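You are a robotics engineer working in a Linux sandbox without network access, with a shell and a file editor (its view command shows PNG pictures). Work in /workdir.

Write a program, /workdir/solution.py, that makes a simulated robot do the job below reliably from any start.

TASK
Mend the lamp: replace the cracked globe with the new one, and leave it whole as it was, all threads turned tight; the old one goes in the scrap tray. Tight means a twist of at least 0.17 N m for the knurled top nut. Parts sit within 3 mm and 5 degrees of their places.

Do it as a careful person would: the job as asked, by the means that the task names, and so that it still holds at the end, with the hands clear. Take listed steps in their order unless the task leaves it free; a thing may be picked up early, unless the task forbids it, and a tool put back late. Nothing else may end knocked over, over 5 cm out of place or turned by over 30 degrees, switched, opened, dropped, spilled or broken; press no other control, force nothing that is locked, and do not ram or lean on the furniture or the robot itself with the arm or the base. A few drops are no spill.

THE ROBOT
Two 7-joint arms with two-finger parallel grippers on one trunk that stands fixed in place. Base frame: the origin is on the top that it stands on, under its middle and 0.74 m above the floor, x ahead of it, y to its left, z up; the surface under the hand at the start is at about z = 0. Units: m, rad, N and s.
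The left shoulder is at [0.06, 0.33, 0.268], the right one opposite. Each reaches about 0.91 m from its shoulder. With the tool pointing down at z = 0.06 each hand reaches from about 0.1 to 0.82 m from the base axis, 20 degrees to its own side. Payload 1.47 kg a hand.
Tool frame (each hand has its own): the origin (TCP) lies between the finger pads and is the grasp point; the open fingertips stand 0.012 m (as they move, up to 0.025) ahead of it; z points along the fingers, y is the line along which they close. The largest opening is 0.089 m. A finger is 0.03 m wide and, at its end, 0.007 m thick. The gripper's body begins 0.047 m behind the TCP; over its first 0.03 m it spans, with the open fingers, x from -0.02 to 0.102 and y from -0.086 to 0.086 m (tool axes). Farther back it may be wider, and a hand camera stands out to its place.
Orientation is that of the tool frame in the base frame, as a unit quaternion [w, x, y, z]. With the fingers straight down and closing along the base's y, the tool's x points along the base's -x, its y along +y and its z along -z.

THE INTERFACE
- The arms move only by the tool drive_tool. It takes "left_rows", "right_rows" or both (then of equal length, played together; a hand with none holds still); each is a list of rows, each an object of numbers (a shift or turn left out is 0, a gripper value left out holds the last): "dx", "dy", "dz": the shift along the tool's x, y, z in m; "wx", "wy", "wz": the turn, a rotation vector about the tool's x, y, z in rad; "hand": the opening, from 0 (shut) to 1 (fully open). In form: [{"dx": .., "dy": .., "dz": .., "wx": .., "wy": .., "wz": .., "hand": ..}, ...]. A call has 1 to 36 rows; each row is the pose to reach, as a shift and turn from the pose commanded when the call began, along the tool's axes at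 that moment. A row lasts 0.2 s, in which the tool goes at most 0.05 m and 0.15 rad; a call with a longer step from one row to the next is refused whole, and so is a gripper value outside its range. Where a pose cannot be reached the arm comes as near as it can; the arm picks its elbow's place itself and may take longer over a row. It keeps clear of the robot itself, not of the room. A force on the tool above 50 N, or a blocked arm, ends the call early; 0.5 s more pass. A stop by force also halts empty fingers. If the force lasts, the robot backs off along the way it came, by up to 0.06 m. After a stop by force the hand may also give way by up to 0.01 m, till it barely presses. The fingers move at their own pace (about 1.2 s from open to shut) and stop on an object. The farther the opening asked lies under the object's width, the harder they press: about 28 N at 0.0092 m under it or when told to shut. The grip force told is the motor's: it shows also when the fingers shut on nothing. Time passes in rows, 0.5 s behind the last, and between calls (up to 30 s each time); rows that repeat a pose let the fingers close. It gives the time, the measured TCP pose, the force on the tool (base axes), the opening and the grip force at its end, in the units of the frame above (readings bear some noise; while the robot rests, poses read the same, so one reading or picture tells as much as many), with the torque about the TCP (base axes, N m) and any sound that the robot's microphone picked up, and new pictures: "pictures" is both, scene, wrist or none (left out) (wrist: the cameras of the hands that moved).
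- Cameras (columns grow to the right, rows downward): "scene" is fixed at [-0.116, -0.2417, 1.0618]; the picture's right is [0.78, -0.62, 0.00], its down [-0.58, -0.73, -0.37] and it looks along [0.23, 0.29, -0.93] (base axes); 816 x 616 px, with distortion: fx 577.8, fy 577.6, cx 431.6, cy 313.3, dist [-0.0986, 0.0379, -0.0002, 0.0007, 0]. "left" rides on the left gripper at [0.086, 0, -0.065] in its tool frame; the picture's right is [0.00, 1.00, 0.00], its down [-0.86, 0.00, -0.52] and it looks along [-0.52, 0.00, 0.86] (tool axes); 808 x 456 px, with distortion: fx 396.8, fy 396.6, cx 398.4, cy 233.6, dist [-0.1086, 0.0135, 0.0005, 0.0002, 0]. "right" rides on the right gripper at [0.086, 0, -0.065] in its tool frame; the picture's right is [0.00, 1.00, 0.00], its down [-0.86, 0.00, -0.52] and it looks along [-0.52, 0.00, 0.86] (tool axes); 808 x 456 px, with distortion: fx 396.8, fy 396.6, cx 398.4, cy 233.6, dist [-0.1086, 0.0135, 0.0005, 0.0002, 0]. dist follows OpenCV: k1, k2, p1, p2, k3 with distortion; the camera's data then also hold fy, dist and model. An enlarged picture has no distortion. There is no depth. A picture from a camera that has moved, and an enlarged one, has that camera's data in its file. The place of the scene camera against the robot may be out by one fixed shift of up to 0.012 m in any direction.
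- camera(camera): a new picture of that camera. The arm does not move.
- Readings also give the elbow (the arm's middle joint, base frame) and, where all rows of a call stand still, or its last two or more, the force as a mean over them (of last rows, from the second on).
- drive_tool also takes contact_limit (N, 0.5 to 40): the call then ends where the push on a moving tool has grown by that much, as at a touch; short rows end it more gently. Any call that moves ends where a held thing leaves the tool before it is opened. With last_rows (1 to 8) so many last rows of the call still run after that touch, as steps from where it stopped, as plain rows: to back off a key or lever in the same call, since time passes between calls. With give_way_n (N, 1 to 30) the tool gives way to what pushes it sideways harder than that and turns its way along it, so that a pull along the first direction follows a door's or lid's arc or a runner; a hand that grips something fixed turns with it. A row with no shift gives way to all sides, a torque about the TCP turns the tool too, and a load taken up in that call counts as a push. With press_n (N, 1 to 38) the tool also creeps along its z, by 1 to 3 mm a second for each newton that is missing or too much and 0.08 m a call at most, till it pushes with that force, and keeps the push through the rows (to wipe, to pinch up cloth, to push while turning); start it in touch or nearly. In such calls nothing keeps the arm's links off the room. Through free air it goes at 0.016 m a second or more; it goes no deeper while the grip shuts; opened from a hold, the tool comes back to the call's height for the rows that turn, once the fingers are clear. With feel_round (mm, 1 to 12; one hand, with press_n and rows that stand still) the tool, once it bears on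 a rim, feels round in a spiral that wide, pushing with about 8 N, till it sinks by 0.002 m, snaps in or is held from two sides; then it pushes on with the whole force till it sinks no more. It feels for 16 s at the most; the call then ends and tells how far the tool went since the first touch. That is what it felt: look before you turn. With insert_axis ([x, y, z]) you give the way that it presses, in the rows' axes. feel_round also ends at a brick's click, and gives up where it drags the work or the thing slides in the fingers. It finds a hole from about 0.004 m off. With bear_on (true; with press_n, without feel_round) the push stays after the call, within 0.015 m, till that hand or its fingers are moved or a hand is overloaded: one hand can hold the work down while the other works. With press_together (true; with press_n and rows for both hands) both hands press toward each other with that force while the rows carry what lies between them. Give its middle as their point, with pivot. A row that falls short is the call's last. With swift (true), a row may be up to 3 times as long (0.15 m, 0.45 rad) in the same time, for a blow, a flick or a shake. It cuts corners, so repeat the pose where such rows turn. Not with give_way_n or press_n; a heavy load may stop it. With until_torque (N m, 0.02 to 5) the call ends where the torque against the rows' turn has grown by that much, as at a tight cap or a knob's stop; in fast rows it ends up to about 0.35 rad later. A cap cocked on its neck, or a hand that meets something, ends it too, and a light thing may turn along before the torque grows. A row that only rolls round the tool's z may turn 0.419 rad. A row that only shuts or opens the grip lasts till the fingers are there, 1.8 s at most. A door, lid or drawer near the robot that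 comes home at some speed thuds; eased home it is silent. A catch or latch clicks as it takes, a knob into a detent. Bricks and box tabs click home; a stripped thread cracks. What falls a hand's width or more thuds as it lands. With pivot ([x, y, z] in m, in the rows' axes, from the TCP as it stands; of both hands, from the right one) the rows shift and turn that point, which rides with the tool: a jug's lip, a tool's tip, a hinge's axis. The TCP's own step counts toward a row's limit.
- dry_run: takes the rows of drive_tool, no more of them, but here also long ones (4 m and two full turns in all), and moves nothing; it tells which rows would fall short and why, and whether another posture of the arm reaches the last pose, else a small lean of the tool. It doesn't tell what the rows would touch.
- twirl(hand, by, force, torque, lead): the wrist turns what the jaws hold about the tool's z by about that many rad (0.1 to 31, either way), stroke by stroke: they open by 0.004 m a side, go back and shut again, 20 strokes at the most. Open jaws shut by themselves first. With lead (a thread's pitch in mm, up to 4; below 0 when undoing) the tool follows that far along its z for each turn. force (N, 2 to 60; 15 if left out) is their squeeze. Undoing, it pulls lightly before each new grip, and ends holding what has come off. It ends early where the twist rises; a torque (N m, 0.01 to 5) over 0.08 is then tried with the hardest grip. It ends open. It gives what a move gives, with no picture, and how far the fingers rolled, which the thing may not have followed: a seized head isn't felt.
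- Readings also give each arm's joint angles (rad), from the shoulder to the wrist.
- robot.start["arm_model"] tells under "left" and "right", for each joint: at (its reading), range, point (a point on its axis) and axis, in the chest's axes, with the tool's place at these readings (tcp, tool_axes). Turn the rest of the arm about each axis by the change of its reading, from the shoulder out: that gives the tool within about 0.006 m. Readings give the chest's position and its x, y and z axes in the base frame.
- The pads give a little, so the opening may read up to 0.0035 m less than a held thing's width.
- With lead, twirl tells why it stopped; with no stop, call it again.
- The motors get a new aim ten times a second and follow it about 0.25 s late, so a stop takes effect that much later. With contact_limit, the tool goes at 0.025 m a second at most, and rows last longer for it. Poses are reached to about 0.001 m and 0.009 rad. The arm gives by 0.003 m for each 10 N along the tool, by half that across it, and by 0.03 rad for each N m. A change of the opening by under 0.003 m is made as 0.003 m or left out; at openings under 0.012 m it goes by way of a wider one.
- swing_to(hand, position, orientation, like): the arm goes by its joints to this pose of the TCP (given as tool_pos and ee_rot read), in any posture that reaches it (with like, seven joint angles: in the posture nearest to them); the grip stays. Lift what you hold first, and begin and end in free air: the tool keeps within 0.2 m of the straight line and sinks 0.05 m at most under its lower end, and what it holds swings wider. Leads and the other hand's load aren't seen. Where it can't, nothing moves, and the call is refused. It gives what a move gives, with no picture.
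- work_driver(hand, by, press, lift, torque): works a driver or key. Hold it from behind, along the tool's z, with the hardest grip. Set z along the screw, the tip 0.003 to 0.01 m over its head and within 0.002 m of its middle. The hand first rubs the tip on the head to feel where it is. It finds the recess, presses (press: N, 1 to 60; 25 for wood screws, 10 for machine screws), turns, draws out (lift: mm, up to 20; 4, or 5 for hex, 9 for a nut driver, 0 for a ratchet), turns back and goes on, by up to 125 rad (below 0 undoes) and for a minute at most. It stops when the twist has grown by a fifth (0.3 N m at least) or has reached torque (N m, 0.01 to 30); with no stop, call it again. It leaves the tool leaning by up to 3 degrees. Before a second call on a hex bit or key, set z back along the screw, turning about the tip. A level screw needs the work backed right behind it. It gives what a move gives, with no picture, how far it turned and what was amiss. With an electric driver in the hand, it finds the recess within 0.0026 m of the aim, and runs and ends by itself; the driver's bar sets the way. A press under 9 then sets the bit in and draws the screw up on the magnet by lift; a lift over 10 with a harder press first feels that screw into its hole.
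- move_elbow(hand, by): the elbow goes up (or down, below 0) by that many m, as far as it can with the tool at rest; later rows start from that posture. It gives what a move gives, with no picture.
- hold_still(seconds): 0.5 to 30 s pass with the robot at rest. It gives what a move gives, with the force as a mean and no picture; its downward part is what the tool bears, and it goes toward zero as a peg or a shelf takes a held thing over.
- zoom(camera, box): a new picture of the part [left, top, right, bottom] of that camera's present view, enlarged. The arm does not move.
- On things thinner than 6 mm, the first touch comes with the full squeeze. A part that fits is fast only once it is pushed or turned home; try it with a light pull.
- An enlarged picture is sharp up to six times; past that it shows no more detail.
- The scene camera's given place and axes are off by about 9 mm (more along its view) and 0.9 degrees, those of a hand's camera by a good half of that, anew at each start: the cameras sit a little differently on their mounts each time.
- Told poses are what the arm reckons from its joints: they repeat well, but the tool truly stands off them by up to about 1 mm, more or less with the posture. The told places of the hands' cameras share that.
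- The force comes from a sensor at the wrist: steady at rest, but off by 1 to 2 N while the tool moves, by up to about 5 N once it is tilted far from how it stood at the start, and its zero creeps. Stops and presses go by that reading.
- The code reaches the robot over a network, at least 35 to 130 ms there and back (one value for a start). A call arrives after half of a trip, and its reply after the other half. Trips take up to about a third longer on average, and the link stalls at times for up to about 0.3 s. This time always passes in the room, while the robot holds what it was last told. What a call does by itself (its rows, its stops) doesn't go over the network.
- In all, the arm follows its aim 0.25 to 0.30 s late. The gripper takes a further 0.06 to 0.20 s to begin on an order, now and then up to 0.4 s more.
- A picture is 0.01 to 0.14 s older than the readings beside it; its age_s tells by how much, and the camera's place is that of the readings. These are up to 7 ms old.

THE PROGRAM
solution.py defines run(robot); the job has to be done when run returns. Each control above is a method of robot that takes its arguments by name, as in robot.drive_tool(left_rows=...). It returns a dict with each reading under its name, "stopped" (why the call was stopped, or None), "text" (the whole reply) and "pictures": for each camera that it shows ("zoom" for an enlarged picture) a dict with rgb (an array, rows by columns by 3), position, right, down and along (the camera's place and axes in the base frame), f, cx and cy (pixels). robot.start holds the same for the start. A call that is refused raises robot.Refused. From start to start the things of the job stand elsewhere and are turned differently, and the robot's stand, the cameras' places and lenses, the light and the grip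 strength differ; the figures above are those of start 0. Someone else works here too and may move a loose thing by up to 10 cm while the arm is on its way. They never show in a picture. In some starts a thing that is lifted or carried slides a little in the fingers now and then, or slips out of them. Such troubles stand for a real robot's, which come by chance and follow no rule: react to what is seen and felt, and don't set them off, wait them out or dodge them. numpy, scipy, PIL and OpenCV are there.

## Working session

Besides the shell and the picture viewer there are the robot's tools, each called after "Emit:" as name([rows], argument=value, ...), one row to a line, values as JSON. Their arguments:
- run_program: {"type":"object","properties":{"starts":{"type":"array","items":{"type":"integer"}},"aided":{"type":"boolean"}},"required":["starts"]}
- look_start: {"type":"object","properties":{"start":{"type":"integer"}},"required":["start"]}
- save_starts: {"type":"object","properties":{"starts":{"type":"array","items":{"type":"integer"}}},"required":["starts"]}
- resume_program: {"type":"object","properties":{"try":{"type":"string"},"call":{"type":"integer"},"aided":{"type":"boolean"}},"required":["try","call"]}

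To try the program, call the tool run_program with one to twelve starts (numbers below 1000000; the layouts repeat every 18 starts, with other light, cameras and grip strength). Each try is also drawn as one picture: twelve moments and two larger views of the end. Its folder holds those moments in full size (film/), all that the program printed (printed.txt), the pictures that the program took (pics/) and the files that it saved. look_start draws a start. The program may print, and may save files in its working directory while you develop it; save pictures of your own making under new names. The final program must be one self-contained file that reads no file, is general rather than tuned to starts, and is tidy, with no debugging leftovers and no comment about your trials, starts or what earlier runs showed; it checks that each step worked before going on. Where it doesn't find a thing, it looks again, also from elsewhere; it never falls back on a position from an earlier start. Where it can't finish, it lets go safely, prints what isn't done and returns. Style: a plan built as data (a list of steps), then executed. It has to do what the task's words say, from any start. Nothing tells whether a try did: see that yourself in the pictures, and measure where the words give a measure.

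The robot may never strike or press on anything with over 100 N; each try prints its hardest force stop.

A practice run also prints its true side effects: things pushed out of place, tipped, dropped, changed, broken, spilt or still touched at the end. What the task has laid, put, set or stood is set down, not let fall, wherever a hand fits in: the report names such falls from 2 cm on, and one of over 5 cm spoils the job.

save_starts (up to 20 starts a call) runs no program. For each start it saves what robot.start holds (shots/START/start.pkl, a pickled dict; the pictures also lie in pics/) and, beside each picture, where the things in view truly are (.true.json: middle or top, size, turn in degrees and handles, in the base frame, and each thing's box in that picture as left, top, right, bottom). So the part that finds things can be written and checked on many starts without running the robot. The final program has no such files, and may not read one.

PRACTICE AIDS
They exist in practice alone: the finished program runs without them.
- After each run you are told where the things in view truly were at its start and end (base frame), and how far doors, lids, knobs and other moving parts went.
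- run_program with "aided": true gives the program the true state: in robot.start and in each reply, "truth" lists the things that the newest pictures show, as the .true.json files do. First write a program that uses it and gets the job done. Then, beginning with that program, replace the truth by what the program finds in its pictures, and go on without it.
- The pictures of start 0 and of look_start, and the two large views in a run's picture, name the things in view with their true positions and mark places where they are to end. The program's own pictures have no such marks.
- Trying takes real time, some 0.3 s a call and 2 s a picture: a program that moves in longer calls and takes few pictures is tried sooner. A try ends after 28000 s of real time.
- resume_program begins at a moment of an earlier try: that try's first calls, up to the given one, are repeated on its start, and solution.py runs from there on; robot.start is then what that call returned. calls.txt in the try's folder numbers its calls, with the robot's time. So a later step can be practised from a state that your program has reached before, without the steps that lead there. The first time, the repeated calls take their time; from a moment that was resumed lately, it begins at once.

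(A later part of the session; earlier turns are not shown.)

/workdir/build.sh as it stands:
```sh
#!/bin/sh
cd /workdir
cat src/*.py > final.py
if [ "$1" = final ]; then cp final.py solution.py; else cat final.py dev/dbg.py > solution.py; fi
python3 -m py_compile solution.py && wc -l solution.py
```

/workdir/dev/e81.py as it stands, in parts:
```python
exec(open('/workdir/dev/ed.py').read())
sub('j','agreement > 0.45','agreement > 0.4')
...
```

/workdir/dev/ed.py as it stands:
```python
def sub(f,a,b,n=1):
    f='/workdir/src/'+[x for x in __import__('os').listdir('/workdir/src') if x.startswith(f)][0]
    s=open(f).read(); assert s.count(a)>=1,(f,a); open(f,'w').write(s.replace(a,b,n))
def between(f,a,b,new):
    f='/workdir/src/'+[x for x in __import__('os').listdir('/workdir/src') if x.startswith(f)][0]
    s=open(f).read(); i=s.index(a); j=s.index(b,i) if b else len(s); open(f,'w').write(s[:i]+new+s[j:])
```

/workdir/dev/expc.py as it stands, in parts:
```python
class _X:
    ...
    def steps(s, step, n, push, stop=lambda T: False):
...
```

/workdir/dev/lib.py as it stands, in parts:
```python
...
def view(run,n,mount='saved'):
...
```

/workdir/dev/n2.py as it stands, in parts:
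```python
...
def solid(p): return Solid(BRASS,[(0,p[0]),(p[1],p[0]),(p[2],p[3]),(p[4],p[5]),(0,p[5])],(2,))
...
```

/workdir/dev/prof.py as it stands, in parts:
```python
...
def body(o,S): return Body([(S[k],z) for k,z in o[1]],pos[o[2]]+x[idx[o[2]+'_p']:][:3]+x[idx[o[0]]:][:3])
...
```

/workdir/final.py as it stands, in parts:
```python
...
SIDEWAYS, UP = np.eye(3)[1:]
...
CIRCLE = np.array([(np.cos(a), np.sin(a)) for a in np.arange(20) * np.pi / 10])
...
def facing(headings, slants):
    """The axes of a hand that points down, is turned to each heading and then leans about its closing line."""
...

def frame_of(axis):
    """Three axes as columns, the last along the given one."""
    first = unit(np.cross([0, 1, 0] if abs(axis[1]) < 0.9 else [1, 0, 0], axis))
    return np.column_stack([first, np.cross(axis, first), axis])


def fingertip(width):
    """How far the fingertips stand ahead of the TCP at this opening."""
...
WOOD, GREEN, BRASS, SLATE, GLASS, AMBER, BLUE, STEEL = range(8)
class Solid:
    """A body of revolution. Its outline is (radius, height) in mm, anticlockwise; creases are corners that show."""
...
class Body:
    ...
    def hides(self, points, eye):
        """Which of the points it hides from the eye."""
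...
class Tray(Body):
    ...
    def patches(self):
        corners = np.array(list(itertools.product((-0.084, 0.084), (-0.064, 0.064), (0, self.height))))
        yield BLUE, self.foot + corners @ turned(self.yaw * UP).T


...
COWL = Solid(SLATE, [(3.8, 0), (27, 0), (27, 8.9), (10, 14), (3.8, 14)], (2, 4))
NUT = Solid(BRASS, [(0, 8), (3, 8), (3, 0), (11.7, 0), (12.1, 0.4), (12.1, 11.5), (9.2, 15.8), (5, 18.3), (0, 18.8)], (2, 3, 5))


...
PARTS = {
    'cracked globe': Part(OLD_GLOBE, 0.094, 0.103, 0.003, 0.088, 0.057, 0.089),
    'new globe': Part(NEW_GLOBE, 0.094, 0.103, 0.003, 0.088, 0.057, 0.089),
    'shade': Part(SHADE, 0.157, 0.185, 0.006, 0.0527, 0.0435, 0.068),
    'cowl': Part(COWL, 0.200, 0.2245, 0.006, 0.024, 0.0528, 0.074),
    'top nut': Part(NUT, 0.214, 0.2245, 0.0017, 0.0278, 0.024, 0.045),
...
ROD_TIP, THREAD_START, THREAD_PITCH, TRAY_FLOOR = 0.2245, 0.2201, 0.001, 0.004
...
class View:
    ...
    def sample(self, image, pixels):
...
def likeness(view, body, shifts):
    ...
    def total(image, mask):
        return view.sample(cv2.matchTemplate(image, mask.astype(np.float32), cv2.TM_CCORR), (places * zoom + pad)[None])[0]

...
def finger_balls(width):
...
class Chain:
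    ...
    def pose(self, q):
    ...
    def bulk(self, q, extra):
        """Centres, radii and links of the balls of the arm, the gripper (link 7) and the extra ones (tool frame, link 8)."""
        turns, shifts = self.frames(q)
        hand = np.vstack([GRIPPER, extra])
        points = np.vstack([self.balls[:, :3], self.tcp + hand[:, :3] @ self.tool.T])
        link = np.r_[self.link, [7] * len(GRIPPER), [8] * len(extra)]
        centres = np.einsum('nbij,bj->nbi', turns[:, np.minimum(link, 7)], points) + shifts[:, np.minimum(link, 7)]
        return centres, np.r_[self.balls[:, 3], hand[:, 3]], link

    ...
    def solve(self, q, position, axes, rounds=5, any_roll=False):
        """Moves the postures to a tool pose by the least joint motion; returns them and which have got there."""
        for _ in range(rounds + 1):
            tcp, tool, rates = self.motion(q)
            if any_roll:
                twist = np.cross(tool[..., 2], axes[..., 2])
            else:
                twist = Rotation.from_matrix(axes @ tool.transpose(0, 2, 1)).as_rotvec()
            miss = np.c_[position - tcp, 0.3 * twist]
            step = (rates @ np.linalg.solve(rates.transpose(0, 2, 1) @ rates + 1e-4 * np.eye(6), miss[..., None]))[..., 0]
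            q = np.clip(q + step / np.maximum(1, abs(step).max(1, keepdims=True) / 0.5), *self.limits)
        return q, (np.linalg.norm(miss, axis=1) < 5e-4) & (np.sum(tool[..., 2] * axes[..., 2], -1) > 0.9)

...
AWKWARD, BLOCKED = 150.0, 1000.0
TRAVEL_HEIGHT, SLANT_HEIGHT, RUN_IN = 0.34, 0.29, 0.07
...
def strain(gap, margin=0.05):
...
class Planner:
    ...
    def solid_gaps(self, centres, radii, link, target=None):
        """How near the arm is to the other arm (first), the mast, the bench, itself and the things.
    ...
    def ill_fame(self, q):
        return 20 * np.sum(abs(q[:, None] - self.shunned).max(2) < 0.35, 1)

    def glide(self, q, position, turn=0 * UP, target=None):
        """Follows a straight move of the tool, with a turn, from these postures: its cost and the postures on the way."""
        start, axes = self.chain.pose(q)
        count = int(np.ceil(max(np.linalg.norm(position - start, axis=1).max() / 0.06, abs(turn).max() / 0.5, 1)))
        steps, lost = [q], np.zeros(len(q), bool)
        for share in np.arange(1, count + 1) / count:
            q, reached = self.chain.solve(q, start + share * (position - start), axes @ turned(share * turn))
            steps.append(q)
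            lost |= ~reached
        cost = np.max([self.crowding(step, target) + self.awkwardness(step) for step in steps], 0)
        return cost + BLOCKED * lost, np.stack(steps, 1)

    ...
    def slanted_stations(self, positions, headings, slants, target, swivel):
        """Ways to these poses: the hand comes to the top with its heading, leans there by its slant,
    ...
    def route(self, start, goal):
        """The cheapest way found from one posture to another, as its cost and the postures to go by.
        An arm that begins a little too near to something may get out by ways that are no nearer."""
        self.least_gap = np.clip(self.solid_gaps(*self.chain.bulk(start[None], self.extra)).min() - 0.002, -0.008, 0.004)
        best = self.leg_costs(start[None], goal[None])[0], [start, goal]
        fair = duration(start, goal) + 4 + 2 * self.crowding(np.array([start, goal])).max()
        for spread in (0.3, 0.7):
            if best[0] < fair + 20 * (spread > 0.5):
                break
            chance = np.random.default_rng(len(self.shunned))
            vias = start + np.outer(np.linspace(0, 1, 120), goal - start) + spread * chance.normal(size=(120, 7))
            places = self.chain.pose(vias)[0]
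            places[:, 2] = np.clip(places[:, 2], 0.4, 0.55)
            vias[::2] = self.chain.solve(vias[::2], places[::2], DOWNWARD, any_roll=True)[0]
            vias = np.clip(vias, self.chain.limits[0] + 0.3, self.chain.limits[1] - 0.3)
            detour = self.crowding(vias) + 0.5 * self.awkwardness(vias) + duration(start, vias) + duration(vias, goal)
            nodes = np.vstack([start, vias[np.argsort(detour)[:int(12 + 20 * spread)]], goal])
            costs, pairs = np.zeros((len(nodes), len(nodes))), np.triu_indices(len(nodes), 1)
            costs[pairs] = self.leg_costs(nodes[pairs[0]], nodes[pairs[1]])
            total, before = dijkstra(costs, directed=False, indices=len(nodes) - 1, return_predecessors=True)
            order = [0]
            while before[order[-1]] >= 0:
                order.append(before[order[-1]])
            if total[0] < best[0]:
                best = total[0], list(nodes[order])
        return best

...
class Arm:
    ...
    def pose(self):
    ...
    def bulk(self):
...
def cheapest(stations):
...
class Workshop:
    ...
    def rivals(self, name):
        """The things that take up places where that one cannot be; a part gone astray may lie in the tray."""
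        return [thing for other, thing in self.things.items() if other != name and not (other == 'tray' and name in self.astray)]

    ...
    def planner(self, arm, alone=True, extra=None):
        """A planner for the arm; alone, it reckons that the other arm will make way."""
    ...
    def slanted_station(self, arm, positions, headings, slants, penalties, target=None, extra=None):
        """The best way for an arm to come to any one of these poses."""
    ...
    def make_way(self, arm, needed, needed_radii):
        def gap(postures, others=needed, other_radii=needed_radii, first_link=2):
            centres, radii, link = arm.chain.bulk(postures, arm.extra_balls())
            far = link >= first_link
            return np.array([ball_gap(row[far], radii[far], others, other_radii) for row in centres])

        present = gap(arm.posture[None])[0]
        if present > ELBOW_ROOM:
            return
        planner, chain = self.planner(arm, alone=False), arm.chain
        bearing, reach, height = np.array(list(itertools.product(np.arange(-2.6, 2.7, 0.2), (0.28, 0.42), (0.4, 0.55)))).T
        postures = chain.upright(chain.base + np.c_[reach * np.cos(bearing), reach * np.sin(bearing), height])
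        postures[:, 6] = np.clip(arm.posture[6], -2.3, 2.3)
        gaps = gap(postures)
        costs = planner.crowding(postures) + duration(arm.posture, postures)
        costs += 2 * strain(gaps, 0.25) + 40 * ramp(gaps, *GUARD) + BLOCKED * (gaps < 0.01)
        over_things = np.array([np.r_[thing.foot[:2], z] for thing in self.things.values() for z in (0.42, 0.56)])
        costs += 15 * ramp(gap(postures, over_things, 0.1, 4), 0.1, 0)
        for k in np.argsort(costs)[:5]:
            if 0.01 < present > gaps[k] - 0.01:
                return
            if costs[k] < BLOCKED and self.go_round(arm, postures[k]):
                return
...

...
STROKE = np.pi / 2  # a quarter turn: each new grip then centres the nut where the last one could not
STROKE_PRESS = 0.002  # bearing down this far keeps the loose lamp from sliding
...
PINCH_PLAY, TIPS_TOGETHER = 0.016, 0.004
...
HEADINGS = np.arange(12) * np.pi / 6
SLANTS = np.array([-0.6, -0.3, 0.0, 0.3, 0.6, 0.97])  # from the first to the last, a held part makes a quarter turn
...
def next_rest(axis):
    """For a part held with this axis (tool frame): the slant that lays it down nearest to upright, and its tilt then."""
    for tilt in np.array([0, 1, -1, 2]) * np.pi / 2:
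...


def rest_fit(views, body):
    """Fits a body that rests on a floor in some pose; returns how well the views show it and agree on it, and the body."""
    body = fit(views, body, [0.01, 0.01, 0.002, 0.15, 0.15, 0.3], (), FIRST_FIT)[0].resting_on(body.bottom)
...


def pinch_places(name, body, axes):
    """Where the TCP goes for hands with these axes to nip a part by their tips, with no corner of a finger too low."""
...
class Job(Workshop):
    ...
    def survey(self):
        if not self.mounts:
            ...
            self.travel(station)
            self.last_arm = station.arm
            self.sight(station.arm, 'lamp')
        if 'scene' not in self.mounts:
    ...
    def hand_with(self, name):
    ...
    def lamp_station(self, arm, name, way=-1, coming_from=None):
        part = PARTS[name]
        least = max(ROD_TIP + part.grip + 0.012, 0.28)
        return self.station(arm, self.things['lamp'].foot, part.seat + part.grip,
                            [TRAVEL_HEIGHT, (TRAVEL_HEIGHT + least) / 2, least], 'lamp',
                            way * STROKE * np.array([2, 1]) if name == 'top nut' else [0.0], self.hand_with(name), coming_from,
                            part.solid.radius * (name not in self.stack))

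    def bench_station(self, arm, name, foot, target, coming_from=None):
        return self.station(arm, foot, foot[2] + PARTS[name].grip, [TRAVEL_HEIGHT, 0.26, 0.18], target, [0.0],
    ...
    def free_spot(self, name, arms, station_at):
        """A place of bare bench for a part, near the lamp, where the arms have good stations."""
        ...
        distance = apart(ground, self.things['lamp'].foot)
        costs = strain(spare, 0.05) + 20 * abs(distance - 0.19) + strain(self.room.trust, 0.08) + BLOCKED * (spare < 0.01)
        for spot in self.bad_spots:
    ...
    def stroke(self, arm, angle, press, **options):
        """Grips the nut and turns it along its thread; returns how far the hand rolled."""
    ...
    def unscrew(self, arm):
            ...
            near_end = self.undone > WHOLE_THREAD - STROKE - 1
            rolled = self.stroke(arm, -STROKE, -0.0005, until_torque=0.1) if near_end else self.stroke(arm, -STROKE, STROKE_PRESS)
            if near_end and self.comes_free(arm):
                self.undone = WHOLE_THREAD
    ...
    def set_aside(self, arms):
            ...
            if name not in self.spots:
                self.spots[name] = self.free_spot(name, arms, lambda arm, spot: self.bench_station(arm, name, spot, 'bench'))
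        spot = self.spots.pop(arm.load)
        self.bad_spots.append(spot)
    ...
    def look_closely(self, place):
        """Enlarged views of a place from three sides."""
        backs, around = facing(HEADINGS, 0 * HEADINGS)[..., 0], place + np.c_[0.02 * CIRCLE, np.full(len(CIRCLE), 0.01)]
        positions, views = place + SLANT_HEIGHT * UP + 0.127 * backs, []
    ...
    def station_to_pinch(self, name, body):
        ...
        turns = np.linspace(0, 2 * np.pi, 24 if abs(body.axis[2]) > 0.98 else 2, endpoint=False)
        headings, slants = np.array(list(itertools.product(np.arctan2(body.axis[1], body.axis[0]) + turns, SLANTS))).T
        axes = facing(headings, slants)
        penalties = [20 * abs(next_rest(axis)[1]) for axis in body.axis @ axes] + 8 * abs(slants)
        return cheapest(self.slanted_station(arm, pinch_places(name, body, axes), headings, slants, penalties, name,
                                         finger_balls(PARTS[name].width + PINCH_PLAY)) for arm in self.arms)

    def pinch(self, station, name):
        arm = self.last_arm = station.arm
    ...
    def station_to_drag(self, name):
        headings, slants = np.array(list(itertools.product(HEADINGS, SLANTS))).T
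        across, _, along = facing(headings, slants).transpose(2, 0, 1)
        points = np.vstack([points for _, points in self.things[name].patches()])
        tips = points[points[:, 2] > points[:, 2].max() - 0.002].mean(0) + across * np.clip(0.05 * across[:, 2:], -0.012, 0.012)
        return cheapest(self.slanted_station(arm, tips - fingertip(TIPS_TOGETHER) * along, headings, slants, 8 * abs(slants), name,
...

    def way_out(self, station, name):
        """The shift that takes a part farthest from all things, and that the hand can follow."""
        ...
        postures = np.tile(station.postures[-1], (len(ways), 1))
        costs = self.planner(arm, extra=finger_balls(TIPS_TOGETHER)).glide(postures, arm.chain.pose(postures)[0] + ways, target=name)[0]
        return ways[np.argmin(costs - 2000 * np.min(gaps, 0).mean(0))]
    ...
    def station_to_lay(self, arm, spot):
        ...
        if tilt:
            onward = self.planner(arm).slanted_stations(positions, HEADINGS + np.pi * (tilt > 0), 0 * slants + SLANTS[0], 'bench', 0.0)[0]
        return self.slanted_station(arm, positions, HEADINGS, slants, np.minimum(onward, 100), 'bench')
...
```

```bash
cd /workdir; python3 - <<'E'
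exec(open('dev/ed.py').read())
sub('b',"NUT = Solid(BRASS, [(0, 8), (3, 8), (3, 0), (11.7, 0), (12.1, 0.4), (12.1, 11.5), (9.2, 15.8), (5, 18.3), (0, 18.8)], (2, 3, 5))",
 "NUT = Solid(BRASS, [(0, 8), (3, 8), (3, 0), (11.7, 0), (12.1, 0.4), (12.1, 11.5), (9.2, 15.8), (5, 18.3), (0, 18.8)],\n            (2, 3, 5))")
sub('d',"        return view.sample(cv2.matchTemplate(image, mask.astype(np.float32), cv2.TM_CCORR), (places * zoom + pad)[None])[0]",
 "        sums = cv2.matchTemplate(image, mask.astype(np.float32), cv2.TM_CCORR)\n        return view.sample(sums, (places * zoom + pad)[None])[0]")
sub('e','"""Centres, radii and links of the balls of the arm, the gripper (link 7) and the extra ones (tool frame, link 8)."""',
 '"""Centres, radii and links of the balls of the arm, the gripper (link 7) and extra (tool frame, link 8)."""')
sub('e',"            step = (rates @ np.linalg.solve(rates.transpose(0, 2, 1) @ rates + 1e-4 * np.eye(6), miss[..., None]))[..., 0]",
 "            damped = rates.transpose(0, 2, 1) @ rates + 1e-4 * np.eye(6)\n            step = (rates @ np.linalg.solve(damped, miss[..., None]))[..., 0]")
sub('g','"""Follows a straight move of the tool, with a turn, from these postures: its cost and the postures on the way."""',
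 '"""Follows a straight move of the tool, with a turn, from these postures; returns its cost and its steps."""')
sub('g',"        self.least_gap = np.clip(self.solid_gaps(*self.chain.bulk(start[None], self.extra)).min() - 0.002, -0.008, 0.004)",
 "        first_gap = self.solid_gaps(*self.chain.bulk(start[None], self.extra)).min()\n        self.least_gap = np.clip(first_gap - 0.002, -0.008, 0.004)")
sub('i',"        return [thing for other, thing in self.things.items() if other != name and not (other == 'tray' and name in self.astray)]",
 "        spared = (name, 'tray') if name in self.astray else (name,)\n        return [thing for other, thing in self.things.items() if other not in spared]")
sub('i',"        bearing, reach, height = np.array(list(itertools.product(np.arange(-2.6, 2.7, 0.2), (0.28, 0.42), (0.4, 0.55)))).T",
 "        bearing, reach, height = combinations(np.arange(-2.6, 2.7, 0.2), (0.28, 0.42), (0.4, 0.55))")
sub('a',"def frame_of(axis):",'''def combinations(*choices):
    """Every way to pick one value from each of the choices, as one array for each."""
    return np.array(list(itertools.product(*choices))).T


def frame_of(axis):''')
sub('j',"np.array(list(itertools.product(np.arctan2(body.axis[1], body.axis[0]) + turns, SLANTS))).T","combinations(np.arctan2(body.axis[1], body.axis[0]) + turns, SLANTS)")
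sub('j',"np.array(list(itertools.product(HEADINGS, SLANTS))).T","combinations(HEADINGS, SLANTS)")
sub('b',"np.array(list(itertools.product((-0.084, 0.084), (-0.064, 0.064), (0, self.height))))","combinations((-0.084, 0.084), (-0.064, 0.064), (0, self.height)).T")
sub('j','"""For a part held with this axis (tool frame): the slant that lays it down nearest to upright, and its tilt then."""',
 '"""For a part held with this axis (tool frame): the slant that lays it nearest to upright, and its tilt then."""')
sub('j','"""Fits a body that rests on a floor in some pose; returns how well the views show it and agree on it, and the body."""',
 '"""Fits a body that rests on a floor; returns how well the views show it and agree on it, and the body."""')
between('j',"        least = max(ROD_TIP","    def bench_station",'''        least = max(ROD_TIP + part.grip + 0.012, 0.28)
        highs = [TRAVEL_HEIGHT, (TRAVEL_HEIGHT + least) / 2, least]
        rolls = way * STROKE * np.array([2, 1]) if name == 'top nut' else [0.0]
        return self.station(arm, self.things['lamp'].foot, part.seat + part.grip, highs, 'lamp', rolls,
                            self.hand_with(name), coming_from, part.solid.radius * (name not in self.stack))

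''')
sub('j',"        costs = strain(spare, 0.05) + 20 * abs(distance - 0.19) + strain(self.room.trust, 0.08) + BLOCKED * (spare < 0.01)",
 "        costs = strain(spare) + 20 * abs(distance - 0.19) + strain(self.room.trust, 0.08) + BLOCKED * (spare < 0.01)")
sub('j',"""            rolled = self.stroke(arm, -STROKE, -0.0005, until_torque=0.1) if near_end else self.stroke(arm, -STROKE, STROKE_PRESS)
""","""            manner = dict(press=-0.0005, until_torque=0.1) if near_end else dict(press=STROKE_PRESS)
            rolled = self.stroke(arm, -STROKE, **manner)
""")
sub('j',"""                self.spots[name] = self.free_spot(name, arms, lambda arm, spot: self.bench_station(arm, name, spot, 'bench'))""",
"""                self.spots[name] = self.free_spot(
                    name, arms, lambda arm, spot: self.bench_station(arm, name, spot, 'bench'))""")
between('j',"        backs, around = facing(HEADINGS","            arm = station.arm\n            if station.cost > (90",'''        backs, views = facing(HEADINGS, 0 * HEADINGS)[..., 0], []
        around = place + np.c_[0.02 * CIRCLE, np.full(len(CIRCLE), 0.01)]
        positions = place + SLANT_HEIGHT * UP + 0.127 * backs
        eyes = positions + 0.065 * UP + 0.086 * backs
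        penalties = np.array([100 * self.things['lamp'].hides(around, eye).mean() for eye in eyes])
        for _ in range(3):
            station = cheapest(self.slanted_station(arm, positions, HEADINGS, 0 * HEADINGS,
                                                    penalties + 40 * (arm.side not in self.mounts))
                               for arm in self.arms)
''')
between('j',"        return cheapest(self.slanted_station(arm, pinch_places","    def pinch(",'''        positions, fingers = pinch_places(name, body, axes), finger_balls(PARTS[name].width + PINCH_PLAY)
        return cheapest(self.slanted_station(arm, positions, headings, slants, penalties, name, fingers)
                        for arm in self.arms)

''')
between('j',"        tips = points[points[:, 2] >","    def way_out(",'''        top = points[points[:, 2] > points[:, 2].max() - 0.002].mean(0)
        positions = top + across * np.clip(0.05 * across[:, 2:], -0.012, 0.012) - fingertip(TIPS_TOGETHER) * along
        fingers = finger_balls(TIPS_TOGETHER)
        return cheapest(self.slanted_station(arm, positions, headings, slants, 8 * abs(slants), name, fingers)
                        for arm in self.arms)

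''')
sub('j',"        costs = self.planner(arm, extra=finger_balls(TIPS_TOGETHER)).glide(postures, arm.chain.pose(postures)[0] + ways, target=name)[0]",
"        planner = self.planner(arm, extra=finger_balls(TIPS_TOGETHER))\n        costs = planner.glide(postures, arm.chain.pose(postures)[0] + ways, target=name)[0]")
sub('j',"            onward = self.planner(arm).slanted_stations(positions, HEADINGS + np.pi * (tilt > 0), 0 * slants + SLANTS[0], 'bench', 0.0)[0]",
"            next_headings, next_slants = HEADINGS + np.pi * (tilt > 0), np.full(len(HEADINGS), SLANTS[0])\n            onward = self.planner(arm).slanted_stations(positions, next_headings, next_slants, 'bench', 0.0)[0]")
E
./build.sh; awk 'length>120{print FILENAME": "FNR": "$0}' src/*.py; wc -l final.py
```

```text
2078 solution.py
1959 final.py
```

Emit:
run_program(starts=[282,283,286,288,275,279,300,290], aided=true)

```text
start 282: the program ran to its end; ended at 830 s after 451 calls; force stops 0; side effects: none; picture: runs/056_start282/film.png
truly, at the start (base frame, m): new globe middle [0.187, 0.182, 0.04], turned 122.0 degrees; lamp shade middle [0.07, 0.15, 0.179], turned 90.0 degrees; vent cowl middle [0.07, 0.15, 0.207], turned 90.0 degrees; knurled top nut middle [0.07, 0.15, 0.224], turned 90.0 degrees
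truly, at the end (base frame, m): lamp shade middle [0.071, 0.15, 0.178], turned 75.0 degrees; vent cowl middle [0.07, 0.151, 0.207], turned 11.0 degrees; knurled top nut middle [0.07, 0.15, 0.223], turned 171.0 degrees; cracked globe middle [0.159, -0.071, 0.044], turned 105.0 degrees; scrap tray top [0.157, -0.071, 0.004], turned 107.0 degrees; lamp tank middle [0.07, 0.15, 0.112], turned 88.0 degrees; lamp leaflet middle [-0.196, 0.009, 0.133], turned 93.0 degrees; scrap tray middle [0.157, -0.071, 0.02], turned 107.0 degrees
find the lamp, the scrap tray and the new globe: the right camera is set
put the shade back: the right arm refused a move: it found no way there; nothing moved
put the shade back: the right arm refused a move: it found no way there; nothing moved
The lamp is mended.
real 1765 cpu 180 sim 829.4 pics 39 MB 399

start 283: the program ran to its end; ended at 824 s after 455 calls; force stops 0; side effects: none; picture: runs/056_start283/film.png
truly, at the start (base frame, m): new globe middle [0.203, -0.129, 0.04], turned 165.0 degrees; lamp shade middle [0.22, -0.3, 0.179], turned 90.0 degrees; vent cowl middle [0.22, -0.3, 0.207], turned 90.0 degrees; knurled top nut middle [0.22, -0.3, 0.224], turned 90.0 degrees; cracked globe middle [0.22, -0.3, 0.134], turned 90.0 degrees; scrap tray top [0.195, -0.609, 0.004], turned 100.0 degrees; lamp tank middle [0.22, -0.3, 0.112], turned 90.0 degrees; scrap tray middle [0.195, -0.609, 0.02], turned 100.0 degrees; lamp leaflet middle [-0.076, -0.629, 0.133], turned 92.0 degrees
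truly, at the end (base frame, m): new globe middle [0.223, -0.296, 0.134], turned 122.0 degrees; lamp shade middle [0.223, -0.296, 0.178], turned 145.0 degrees; vent cowl middle [0.223, -0.296, 0.207], turned 63.0 degrees; knurled top nut middle [0.222, -0.297, 0.223], turned -138.0 degrees; cracked globe middle [0.193, -0.606, 0.044], turned 72.0 degrees; scrap tray top [0.195, -0.609, 0.004], turned 100.0 degrees; lamp tank middle [0.222, -0.297, 0.112], turned 98.0 degrees; scrap tray middle [0.195, -0.609, 0.02], turned 100.0 degrees
find the lamp, the scrap tray and the new globe: the left camera is set
put the cracked globe in the scrap tray: the right camera is set
put the cracked globe in the scrap tray: the cracked globe is not in the fingers
put the cowl back: the cowl stands elsewhere
The lamp is mended.
real 1788 cpu 166 sim 823.5 pics 48 MB 427

start 286: the program ran to its end; ended at 733 s after 427 calls; force stops 0; side effects: none; picture: runs/056_start286/film.png
truly, at the start (base frame, m): new globe middle [0.058, -0.205, 0.04], turned 71.0 degrees; lamp shade middle [0.13, -0.05, 0.179], turned -90.0 degrees; vent cowl middle [0.13, -0.05, 0.207], turned -90.0 degrees; knurled top nut middle [0.13, -0.05, 0.224], turned -90.0 degrees; scrap tray top [0.216, 0.253, 0.004], turned -111.0 degrees; lamp leaflet middle [0.489, 0.176, 0.133], turned -96.0 degrees
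truly, at the end (base frame, m): lamp shade middle [0.131, -0.051, 0.178], turned -111.0 degrees; vent cowl middle [0.131, -0.051, 0.207], turned -24.0 degrees; knurled top nut middle [0.131, -0.05, 0.223], turned -106.0 degrees; cracked globe middle [0.217, 0.251, 0.044], turned 77.0 degrees; lamp tank middle [0.131, -0.05, 0.112], turned -90.0 degrees
find the lamp, the scrap tray and the new globe: the left camera is set
put the cracked globe in the scrap tray: the right camera is set
The lamp is mended.
real 1570 cpu 150 sim 733.2 pics 42 MB 438

start 288: the program ran to its end; ended at 840 s after 464 calls; force stops 0; side effects: none; picture: runs/056_start288/film.png
truly, at the start (base frame, m): new globe middle [0.056, -0.193, 0.04], turned -172.0 degrees; lamp shade middle [0.13, -0.05, 0.179], turned -90.0 degrees; vent cowl middle [0.13, -0.05, 0.207], turned -90.0 degrees; knurled top nut middle [0.13, -0.05, 0.224], turned -90.0 degrees; scrap tray top [0.231, 0.236, 0.004], turned -117.0 degrees; lamp leaflet middle [0.466, 0.205, 0.133], turned -90.0 degrees; scrap tray middle [0.231, 0.236, 0.02], turned -117.0 degrees
truly, at the end (base frame, m): lamp shade middle [0.131, -0.048, 0.178], turned -97.0 degrees; vent cowl middle [0.131, -0.048, 0.207], turned 28.0 degrees; knurled top nut middle [0.131, -0.048, 0.223], turned -8.0 degrees; cracked globe middle [0.228, 0.237, 0.044], turned -123.0 degrees; scrap tray top [0.231, 0.236, 0.004], turned -117.0 degrees; lamp tank middle [0.131, -0.048, 0.112], turned -103.0 degrees; scrap tray middle [0.231, 0.236, 0.02], turned -117.0 degrees
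find the lamp, the scrap tray and the new globe: the left camera is set
put the cracked globe in the scrap tray: the right camera is set
put the shade back: the shade is not in the fingers
put the shade back: the shade is not in the fingers
The lamp is mended.
real 1792 cpu 184 sim 840.0 pics 52 MB 436

start 275: the program ran to its end; ended at 883 s after 457 calls; force stops 0; side effects: none; picture: runs/056_start275/film.png
truly, at the start (base frame, m): new globe middle [-0.003, -0.195, 0.04], turned -37.0 degrees; lamp shade middle [0.13, -0.15, 0.179], turned -90.0 degrees; vent cowl middle [0.13, -0.15, 0.207], turned -90.0 degrees; knurled top nut middle [0.13, -0.15, 0.224], turned -90.0 degrees; scrap tray top [0.242, 0.165, 0.004], turned -79.0 degrees; lamp leaflet middle [0.511, -0.009, 0.133], turned -89.0 degrees
truly, at the end (base frame, m): new globe middle [0.134, -0.148, 0.134], turned -16.0 degrees; lamp shade middle [0.134, -0.147, 0.178], turned 146.0 degrees; vent cowl middle [0.135, -0.147, 0.207], turned 100.0 degrees; knurled top nut middle [0.134, -0.147, 0.223], turned -84.0 degrees; cracked globe middle [0.242, 0.166, 0.044], turned -58.0 degrees; scrap tray top [0.242, 0.165, 0.004], turned -79.0 degrees; lamp tank middle [0.134, -0.147, 0.112], turned -101.0 degrees
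find the lamp, the scrap tray and the new globe: the right camera is set
fit the new globe: the left arm fell short
fit the new globe: the left camera is set
run the top nut down: the right arm took another posture than planned
run the top nut down: the right arm took another posture than planned
run the top nut down: the right arm took another posture than planned
run the top nut down: the right arm took another posture than planned
turn the top nut tight: the right arm took another posture than planned
turn the top nut tight: the right arm took another posture than planned
The lamp is mended.
real 1921 cpu 248 sim 882.6 pics 43 MB 429

start 279: the program ran to its end; ended at 697 s after 414 calls; force stops 0; side effects: none; picture: runs/056_start279/film.png
truly, at the start (base frame, m): new globe middle [0.391, 0.502, 0.04], turned 16.0 degrees; lamp shade middle [0.42, 0.3, 0.179], turned 90.0 degrees; vent cowl middle [0.42, 0.3, 0.207], turned 90.0 degrees; knurled top nut middle [0.42, 0.3, 0.224], turned 90.0 degrees; cracked globe middle [0.42, 0.3, 0.134], turned 90.0 degrees; scrap tray top [0.47, 0.04, 0.004], turned 128.0 degrees; lamp leaflet middle [0.218, 0.022, 0.133], turned 96.0 degrees; scrap tray middle [0.47, 0.04, 0.02], turned 128.0 degrees; lamp tank middle [0.42, 0.3, 0.112], turned 90.0 degrees
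truly, at the end (base frame, m): new globe middle [0.422, 0.296, 0.134], turned -10.0 degrees; lamp shade middle [0.421, 0.296, 0.178], turned 20.0 degrees; vent cowl middle [0.422, 0.296, 0.207], turned 99.0 degrees; knurled top nut middle [0.421, 0.296, 0.223], turned -53.0 degrees; cracked globe middle [0.469, 0.038, 0.044], turned 59.0 degrees; scrap tray top [0.47, 0.04, 0.004], turned 128.0 degrees; lamp tank middle [0.421, 0.296, 0.112], turned 78.0 degrees; scrap tray middle [0.47, 0.04, 0.02], turned 128.0 degrees; lamp leaflet middle [0.223, 0.024, 0.133], turned 95.0 degrees
find the lamp, the scrap tray and the new globe: the left camera is set
The lamp is mended.
real 1523 cpu 114 sim 697.1 pics 39 MB 383

start 300: the program ran to its end; ended at 911 s after 473 calls; force stops 0; side effects: none; picture: runs/056_start300/film.png
truly, at the start (base frame, m): new globe middle [0.187, 0.182, 0.04], turned 122.0 degrees; lamp shade middle [0.07, 0.15, 0.179], turned 90.0 degrees; vent cowl middle [0.07, 0.15, 0.207], turned 90.0 degrees; knurled top nut middle [0.07, 0.15, 0.224], turned 90.0 degrees; scrap tray top [0.157, -0.071, 0.004], turned 107.0 degrees
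truly, at the end (base frame, m): lamp shade middle [0.071, 0.148, 0.178], turned -158.0 degrees; vent cowl middle [0.071, 0.148, 0.207], turned 159.0 degrees; knurled top nut middle [0.071, 0.149, 0.223], turned 22.0 degrees; cracked globe middle [0.159, -0.069, 0.044], turned 60.0 degrees; scrap tray top [0.157, -0.071, 0.004], turned 107.0 degrees; lamp tank middle [0.071, 0.149, 0.112], turned 88.0 degrees; lamp leaflet middle [-0.196, 0.009, 0.133], turned 93.0 degrees; scrap tray middle [0.157, -0.071, 0.02], turned 107.0 degrees
find the lamp, the scrap tray and the new globe: the left camera is set
fit the new globe: the new globe stands elsewhere
fit the new globe: the left arm took another posture than planned
fit the new globe: the right camera is set
The lamp is mended.
real 2068 cpu 211 sim 910.8 pics 47 MB 417

start 290: the program ran to its end; ended at 715 s after 413 calls; force stops 0; side effects: none; picture: runs/056_start290/film.png
truly, at the start (base frame, m): new globe middle [0.407, 0.001, 0.04], turned 32.0 degrees; lamp shade middle [0.438, -0.198, 0.179], turned 135.0 degrees; vent cowl middle [0.438, -0.198, 0.207], turned 135.0 degrees; knurled top nut middle [0.438, -0.198, 0.224], turned 135.0 degrees; cracked globe middle [0.438, -0.198, 0.134], turned 135.0 degrees; scrap tray top [0.587, -0.428, 0.004], turned 137.0 degrees; lamp leaflet middle [0.31, -0.516, 0.133], turned 133.0 degrees; lamp tank middle [0.438, -0.198, 0.112], turned 135.0 degrees
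truly, at the end (base frame, m): new globe middle [0.442, -0.199, 0.134], turned -2.0 degrees; lamp shade middle [0.443, -0.199, 0.178], turned 129.0 degrees; vent cowl middle [0.443, -0.199, 0.207], turned 38.0 degrees; knurled top nut middle [0.442, -0.199, 0.223], turned 147.0 degrees; cracked globe middle [0.586, -0.429, 0.044], turned 80.0 degrees; scrap tray top [0.587, -0.428, 0.004], turned 137.0 degrees; lamp tank middle [0.442, -0.199, 0.112], turned 129.0 degrees; lamp leaflet middle [0.31, -0.516, 0.133], turned 133.0 degrees; scrap tray middle [0.587, -0.428, 0.02], turned 137.0 degrees
find the lamp, the scrap tray and the new globe: the right camera is set
The lamp is mended.
real 1503 cpu 127 sim 714.8 pics 40 MB 379
```

```bash
cd /workdir; f=runs/056_start275/log.txt; grep -n -B7 -A2 "fell short\|another posture" $f | grep -v "fit \|search" | sed 's/ e\[[^]]*\] r\[[^]]*\] w[^ ]* F\[[^]]*\] T[^ ]*//; s/<[^>]*>//g' | cut -c1-220
```

```text
285-  #214 t423 r swing  p[-180.3 -185.6 550.2] q[2.54 -0.36 0.04 1.42 0.01 2.09 0.86] like[2.60 -0.37 -0.00 1.42 0.00 2.09 0.88]
286-  #215 t424 l swing  p[49.7 166.0 550.3] q[1.75 -0.67 -0.04 1.60 -0.03 2.21 -2.21]
287-  #216 t426 l swing  p[-4.3 -197.1 339.5] q[1.73 0.19 -0.04 1.49 0.01 1.46 -1.97] like[1.80 0.19 -0.12 1.49 0.02 1.46 -1.98]
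288-  #217 camera {'camera': 'left'}
290- calibrate left new globe 
291-  #218 t429 l rows14 wz-1.75  p[-0.3 -195.6 249.3] q[1.75 0.19 -0.07 1.75 0.01 1.21 -1.04] left hand out of reach, approached as far as the arm can: row 8 (row 8: the arm would meet the other arm; short by 0.007 m an
293- recover
294-  #219 t430 l rows3 wz0.00  p[-0.1 -195.8 341.2] q[1.72 0.18 -0.04 1.49 0.01 1.47 -1.04]
--
414-  #292 t597 r rows12 wz0.00 {'contact': np.float64(8.45)} p[132.1 -150.3 248.2] q[2.02 -1.27 -0.50 2.71 -0.48 1.65 0.62] STOP stopped in row 6 (right hand): the force on the tool changed by as much as was asked; the 
415-  #293 t597 r rows1 wz-0.00  p[132.0 -150.4 248.2] q[2.02 -1.27 -0.50 2.71 -0.48 1.65 0.62]
416-  #294 t599 r rows1 wz0.00  p[132.2 -150.4 247.2] q[2.02 -1.27 -0.50 2.71 -0.48 1.65 0.62]
417-  #295 t601 r rows3 wz0.00  p[132.4 -150.4 339.4] q[2.07 -1.14 -0.40 2.42 -0.37 1.82 0.61]
418-==== step 10 run the top nut down at call 295
419- travel right cost 27.7
420-  #296 t609 r swing  p[132.8 -150.7 339.4] q[2.52 -1.35 -0.48 2.39 -0.53 2.01 -0.61] like[3.05 -1.60 -0.44 2.32 -0.62 2.32 -0.16]
421:run the top nut down: the right arm took another posture than planned
422- recover
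423- travel right cost 27.3
424-  #297 t617 r swing  p[133.0 -151.2 339.7] q[2.69 -1.43 -0.49 2.37 -0.57 2.10 -1.16] like[3.05 -1.60 -0.44 2.32 -0.62 2.32 -0.84]
425:run the top nut down: the right arm took another posture than planned
426- recover
427- travel right cost 26.5
428-  #298 t624 r swing  p[132.7 -151.0 339.6] q[2.86 -1.51 -0.48 2.35 -0.60 2.20 -1.70] like[3.05 -1.60 -0.44 2.32 -0.62 2.32 -1.53]
429:run the top nut down: the right arm took another posture than planned
430- recover
431- travel right cost 26.5
432-  #299 t633 r swing  p[132.8 -151.0 339.5] q[2.36 -1.27 -0.47 2.40 -0.48 1.94 -2.79] like[3.05 -1.60 -0.44 2.32 -0.62 2.32 -2.22]
433:run the top nut down: the right arm took another posture than planned
434- recover
435- travel right cost 32.4
--
548-  #410 t811 r rows3 wz0.00  p[132.6 -149.2 340.6] q[2.48 -1.32 -0.48 2.38 -0.52 1.99 -2.07]
549-==== step 11 turn the top nut tight at call 410
550- wrench  
551- travel right cost 31.7
552-  #411 t821 r swing  p[135.9 -108.2 399.2] q[2.58 -1.11 -0.53 2.12 -0.52 2.02 -0.34]
553-  #412 t822 r swing  p[98.2 -106.9 304.0] q[2.56 -0.76 -0.79 2.22 -0.32 1.94 -0.25]
554-  #413 t824 r swing  p[131.3 -173.5 399.8] q[2.56 -1.26 -0.39 2.20 -0.44 2.14 0.08] like[2.75 -1.34 -0.39 2.17 -0.48 2.23 0.26]
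555:turn the top nut tight: the right arm took another posture than planned
556- recover
557- wrench  
558- travel right cost 30.3
559-  #414 t833 r swing  p[94.0 -201.7 533.6] q[2.38 -0.88 -0.23 1.68 -0.25 2.31 0.49]
560-  #415 t834 r swing  p[110.5 -110.6 398.9] q[2.62 -1.10 -0.50 2.14 -0.48 2.00 0.83] like[2.75 -1.17 -0.51 2.13 -0.53 2.06 0.93]
561-  #416 t835 r swing  p[133.7 -149.7 339.7] q[2.50 -1.33 -0.49 2.38 -0.53 2.00 0.50] like[2.90 -1.53 -0.47 2.34 -0.61 2.23 0.84]
562:turn the top nut tight: the right arm took another posture than planned
563- recover
564- wrench  
```

```bash
cd /workdir; for s in 282 300; do f=runs/056_start$s/log.txt; grep -n -B9 -A8 "refused a move\|another posture" $f | grep -v "fit \|search" | sed 's/ e\[[^]]*\] r\[[^]]*\] w[^ ]* F\[[^]]*\] T[^ ]*//; s/<[^>]*>//g' | cut -c1-220; echo; done
```

```text
326-  #236 t467 r swing  p[310.2 164.5 341.5] q[1.60 0.40 -0.74 1.28 0.35 1.61 -0.43] like[1.65 0.42 -0.81 1.29 0.38 1.62 -0.45]
327-   REFUSED swing_to it found no way there; nothing moved
328-  #236 t467 r swing  p[310.2 164.5 341.5] q[1.60 0.40 -0.74 1.28 0.35 1.61 -0.43] like[1.83 0.92 -1.12 0.95 0.80 1.64 -1.07]
329-  #237 t469 r swing  p[276.9 234.0 307.0] q[1.77 0.69 -1.03 1.12 0.63 1.64 -0.78] like[1.74 0.67 -0.96 1.12 0.59 1.63 -0.76]
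330-   REFUSED swing_to it found no way there; nothing moved
331-  #237 t469 r swing  p[276.9 234.0 307.0] q[1.77 0.69 -1.03 1.12 0.63 1.64 -0.78] like[1.83 0.92 -1.12 0.95 0.80 1.64 -1.07]
332-  #238 t470 r swing  p[250.6 267.8 286.5] q[1.79 0.80 -1.06 1.03 0.70 1.65 -0.92]
333-   REFUSED swing_to it found no way there; nothing moved
334-  #238 t470 r swing  p[250.6 267.8 286.5] q[1.79 0.80 -1.06 1.03 0.70 1.65 -0.92] like[1.83 0.92 -1.12 0.95 0.80 1.64 -1.07]
335:put the shade back: the right arm refused a move: it found no way there; nothing moved
336- recover
337-  #239 t472 r rows2 wz0.00  p[250.3 268.6 340.1] q[1.62 0.82 -0.98 0.72 0.71 1.83 -0.84]
338- take right cost 26.2 shade
339- travel right cost 26.2
340- go_round left 
341-  #240 t480 l swing  p[-299.6 113.3 549.7] q[2.50 0.14 0.12 0.88 -0.02 2.12 2.21] like[2.60 0.14 -0.00 0.87 0.00 2.12 2.19]
342-  #241 t483 r swing  p[299.3 163.8 476.5] q[1.35 0.36 -0.34 0.88 0.10 1.81 1.27]
343-  #242 t485 r swing  p[215.3 300.1 259.8] q[1.50 0.70 -0.32 0.99 0.21 1.49 2.07] like[1.54 0.71 -0.39 0.99 0.25 1.49 2.05]
--
358-  #251 t506 r swing  p[164.8 118.6 366.2] q[-0.16 -0.27 1.32 1.69 0.25 1.53 0.62] 
359-   REFUSED swing_to it found no way there; nothing moved
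360-  #251 t506 r swing  p[164.8 118.6 366.2] q[-0.16 -0.27 1.32 1.69 0.25 1.53 0.62] like[-0.10 -0.22 1.51 1.71 0.22 1.44 0.49] 
361-  #252 t507 r swing  p[118.3 136.8 352.5] q[-0.13 -0.24 1.42 1.70 0.23 1.49 0.56] 
362-   REFUSED swing_to it found no way there; nothing moved
363-  #252 t507 r swing  p[118.3 136.8 352.5] q[-0.13 -0.24 1.42 1.70 0.23 1.49 0.56] like[-0.10 -0.22 1.51 1.71 0.22 1.44 0.49] 
364-  #253 t508 r swing  p[95.5 143.9 345.7] q[-0.14 -0.23 1.48 1.70 0.23 1.47 0.53] 
365-   REFUSED swing_to it found no way there; nothing moved
366-  #253 t508 r swing  p[95.5 143.9 345.7] q[-0.14 -0.23 1.48 1.70 0.23 1.47 0.53] 
367:put the shade back: the right arm refused a move: it found no way there; nothing moved
368- recover
369- travel right cost 14.7
370- go_round left 
371-  #254 t515 l swing  p[-179.4 185.5 550.2] q[2.58 -0.37 0.01 1.42 0.01 2.08 2.20]
372-  #255 t516 r swing  p[255.2 -7.6 400.5] q[0.35 -0.37 0.52 1.86 0.18 1.61 0.82] 
373-  #256 t519 r swing  p[70.6 148.8 340.4] q[1.01 0.00 0.54 1.72 0.00 1.42 0.78] like[1.08 0.00 0.47 1.72 -0.00 1.42 0.78] 
374- put_on_lamp right
375-  #257 t521 r rows2 wz0.00  p[28.6 108.8 297.8] q[1.03 -0.16 0.56 1.98 0.09 1.29 0.80] 

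291- recover
292-  #216 t430 l rows6 wz0.00  p[186.9 181.3 340.1] q[1.20 -1.00 -0.17 2.44 -0.14 1.69 -1.21] 
293- take right cost 38.6 new globe
294- travel right cost 38.6
295- go_round left 
296-  #217 t440 l swing  p[149.7 -15.5 459.7] q[0.83 -0.34 0.36 1.68 0.12 1.78 -1.15]
297-  #218 t442 l swing  p[280.7 367.2 550.1] q[-0.86 -0.58 0.30 1.52 0.20 2.17 -0.63]
298-  #219 t446 l swing  p[55.1 296.4 550.6] q[1.40 -0.94 0.02 1.63 0.02 2.44 2.06] like[-1.91 -1.02 -0.03 1.58 -0.05 2.58 -1.34]
300- recover
301- take right cost 33.0 new globe
302- travel right cost 33.0
303-  #220 t456 r swing  p[-57.1 -168.0 550.0] q[2.45 -0.59 -0.10 1.56 -0.07 2.17 -2.53]
304-  #221 t458 r swing  p[279.6 -140.8 549.7] q[1.44 -0.39 -0.43 1.39 -0.18 2.11 -2.45]
305-  #222 t460 r swing  p[195.4 245.1 180.1] q[1.17 0.46 0.21 1.58 -0.10 1.12 -2.01]
306-  #223 camera {'camera': 'right'}
```

```bash
cd /workdir; python3 - <<'E'
exec(open('dev/ed.py').read())
sub('g',"        return 20 * np.sum(abs(q[:, None] - self.shunned).max(2) < 0.35, 1)",
"        alike = abs(q[:, None] - self.shunned) < 0.35\n        return 10 * np.sum(alike[..., :6].all(2) * (1 + alike[..., 6]), 1)")
E
./build.sh; cp dev/inject_drops.py dev/inject.py; for f in runs/056*/log.txt; do echo -n "$f "; awk '/==== step 11/{p=1} /==== step 12/{p=0} p' $f | grep -o " T-*[0-9.]*" | tail -9 | tr '\n' ' '; echo; done; free -m; df -h /workdir | tail -1
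```

```text
2079 solution.py
runs/056_start275/log.txt  T0.24  T0.31  T0.30  T0.37  T0.22  T0.11  T0.07  T0.00  T0.01 
runs/056_start279/log.txt  T0.22  T0.24  T0.29  T0.33  T0.23  T0.17  T0.09  T-0.02  T-0.03 
runs/056_start282/log.txt  T0.22  T0.27  T0.35  T0.33  T0.25  T0.16  T0.12  T0.00  T0.00 
runs/056_start283/log.txt  T0.25  T0.29  T0.35  T0.37  T0.24  T0.13  T0.12  T0.00  T0.01 
runs/056_start286/log.txt  T0.28  T0.31  T0.35  T0.40  T0.24  T0.14  T0.12  T0.00  T0.00 
runs/056_start288/log.txt  T0.16  T0.28  T0.33  T0.36  T0.19  T0.13  T0.10  T-0.01  T-0.01 
runs/056_start290/log.txt  T0.23  T0.28  T0.35  T0.43  T0.26  T0.19  T0.18  T0.00  T0.01 
runs/056_start300/log.txt  T0.24  T0.27  T0.37  T0.37  T0.24  T0.13  T0.14  T0.02  T0.01 
               total        used        free      shared  buff/cache   available
Mem:            3984         388        2870          13         971        3596
Swap:              0           0           0
/dev/vda        252G   22G   60G  27% /
```

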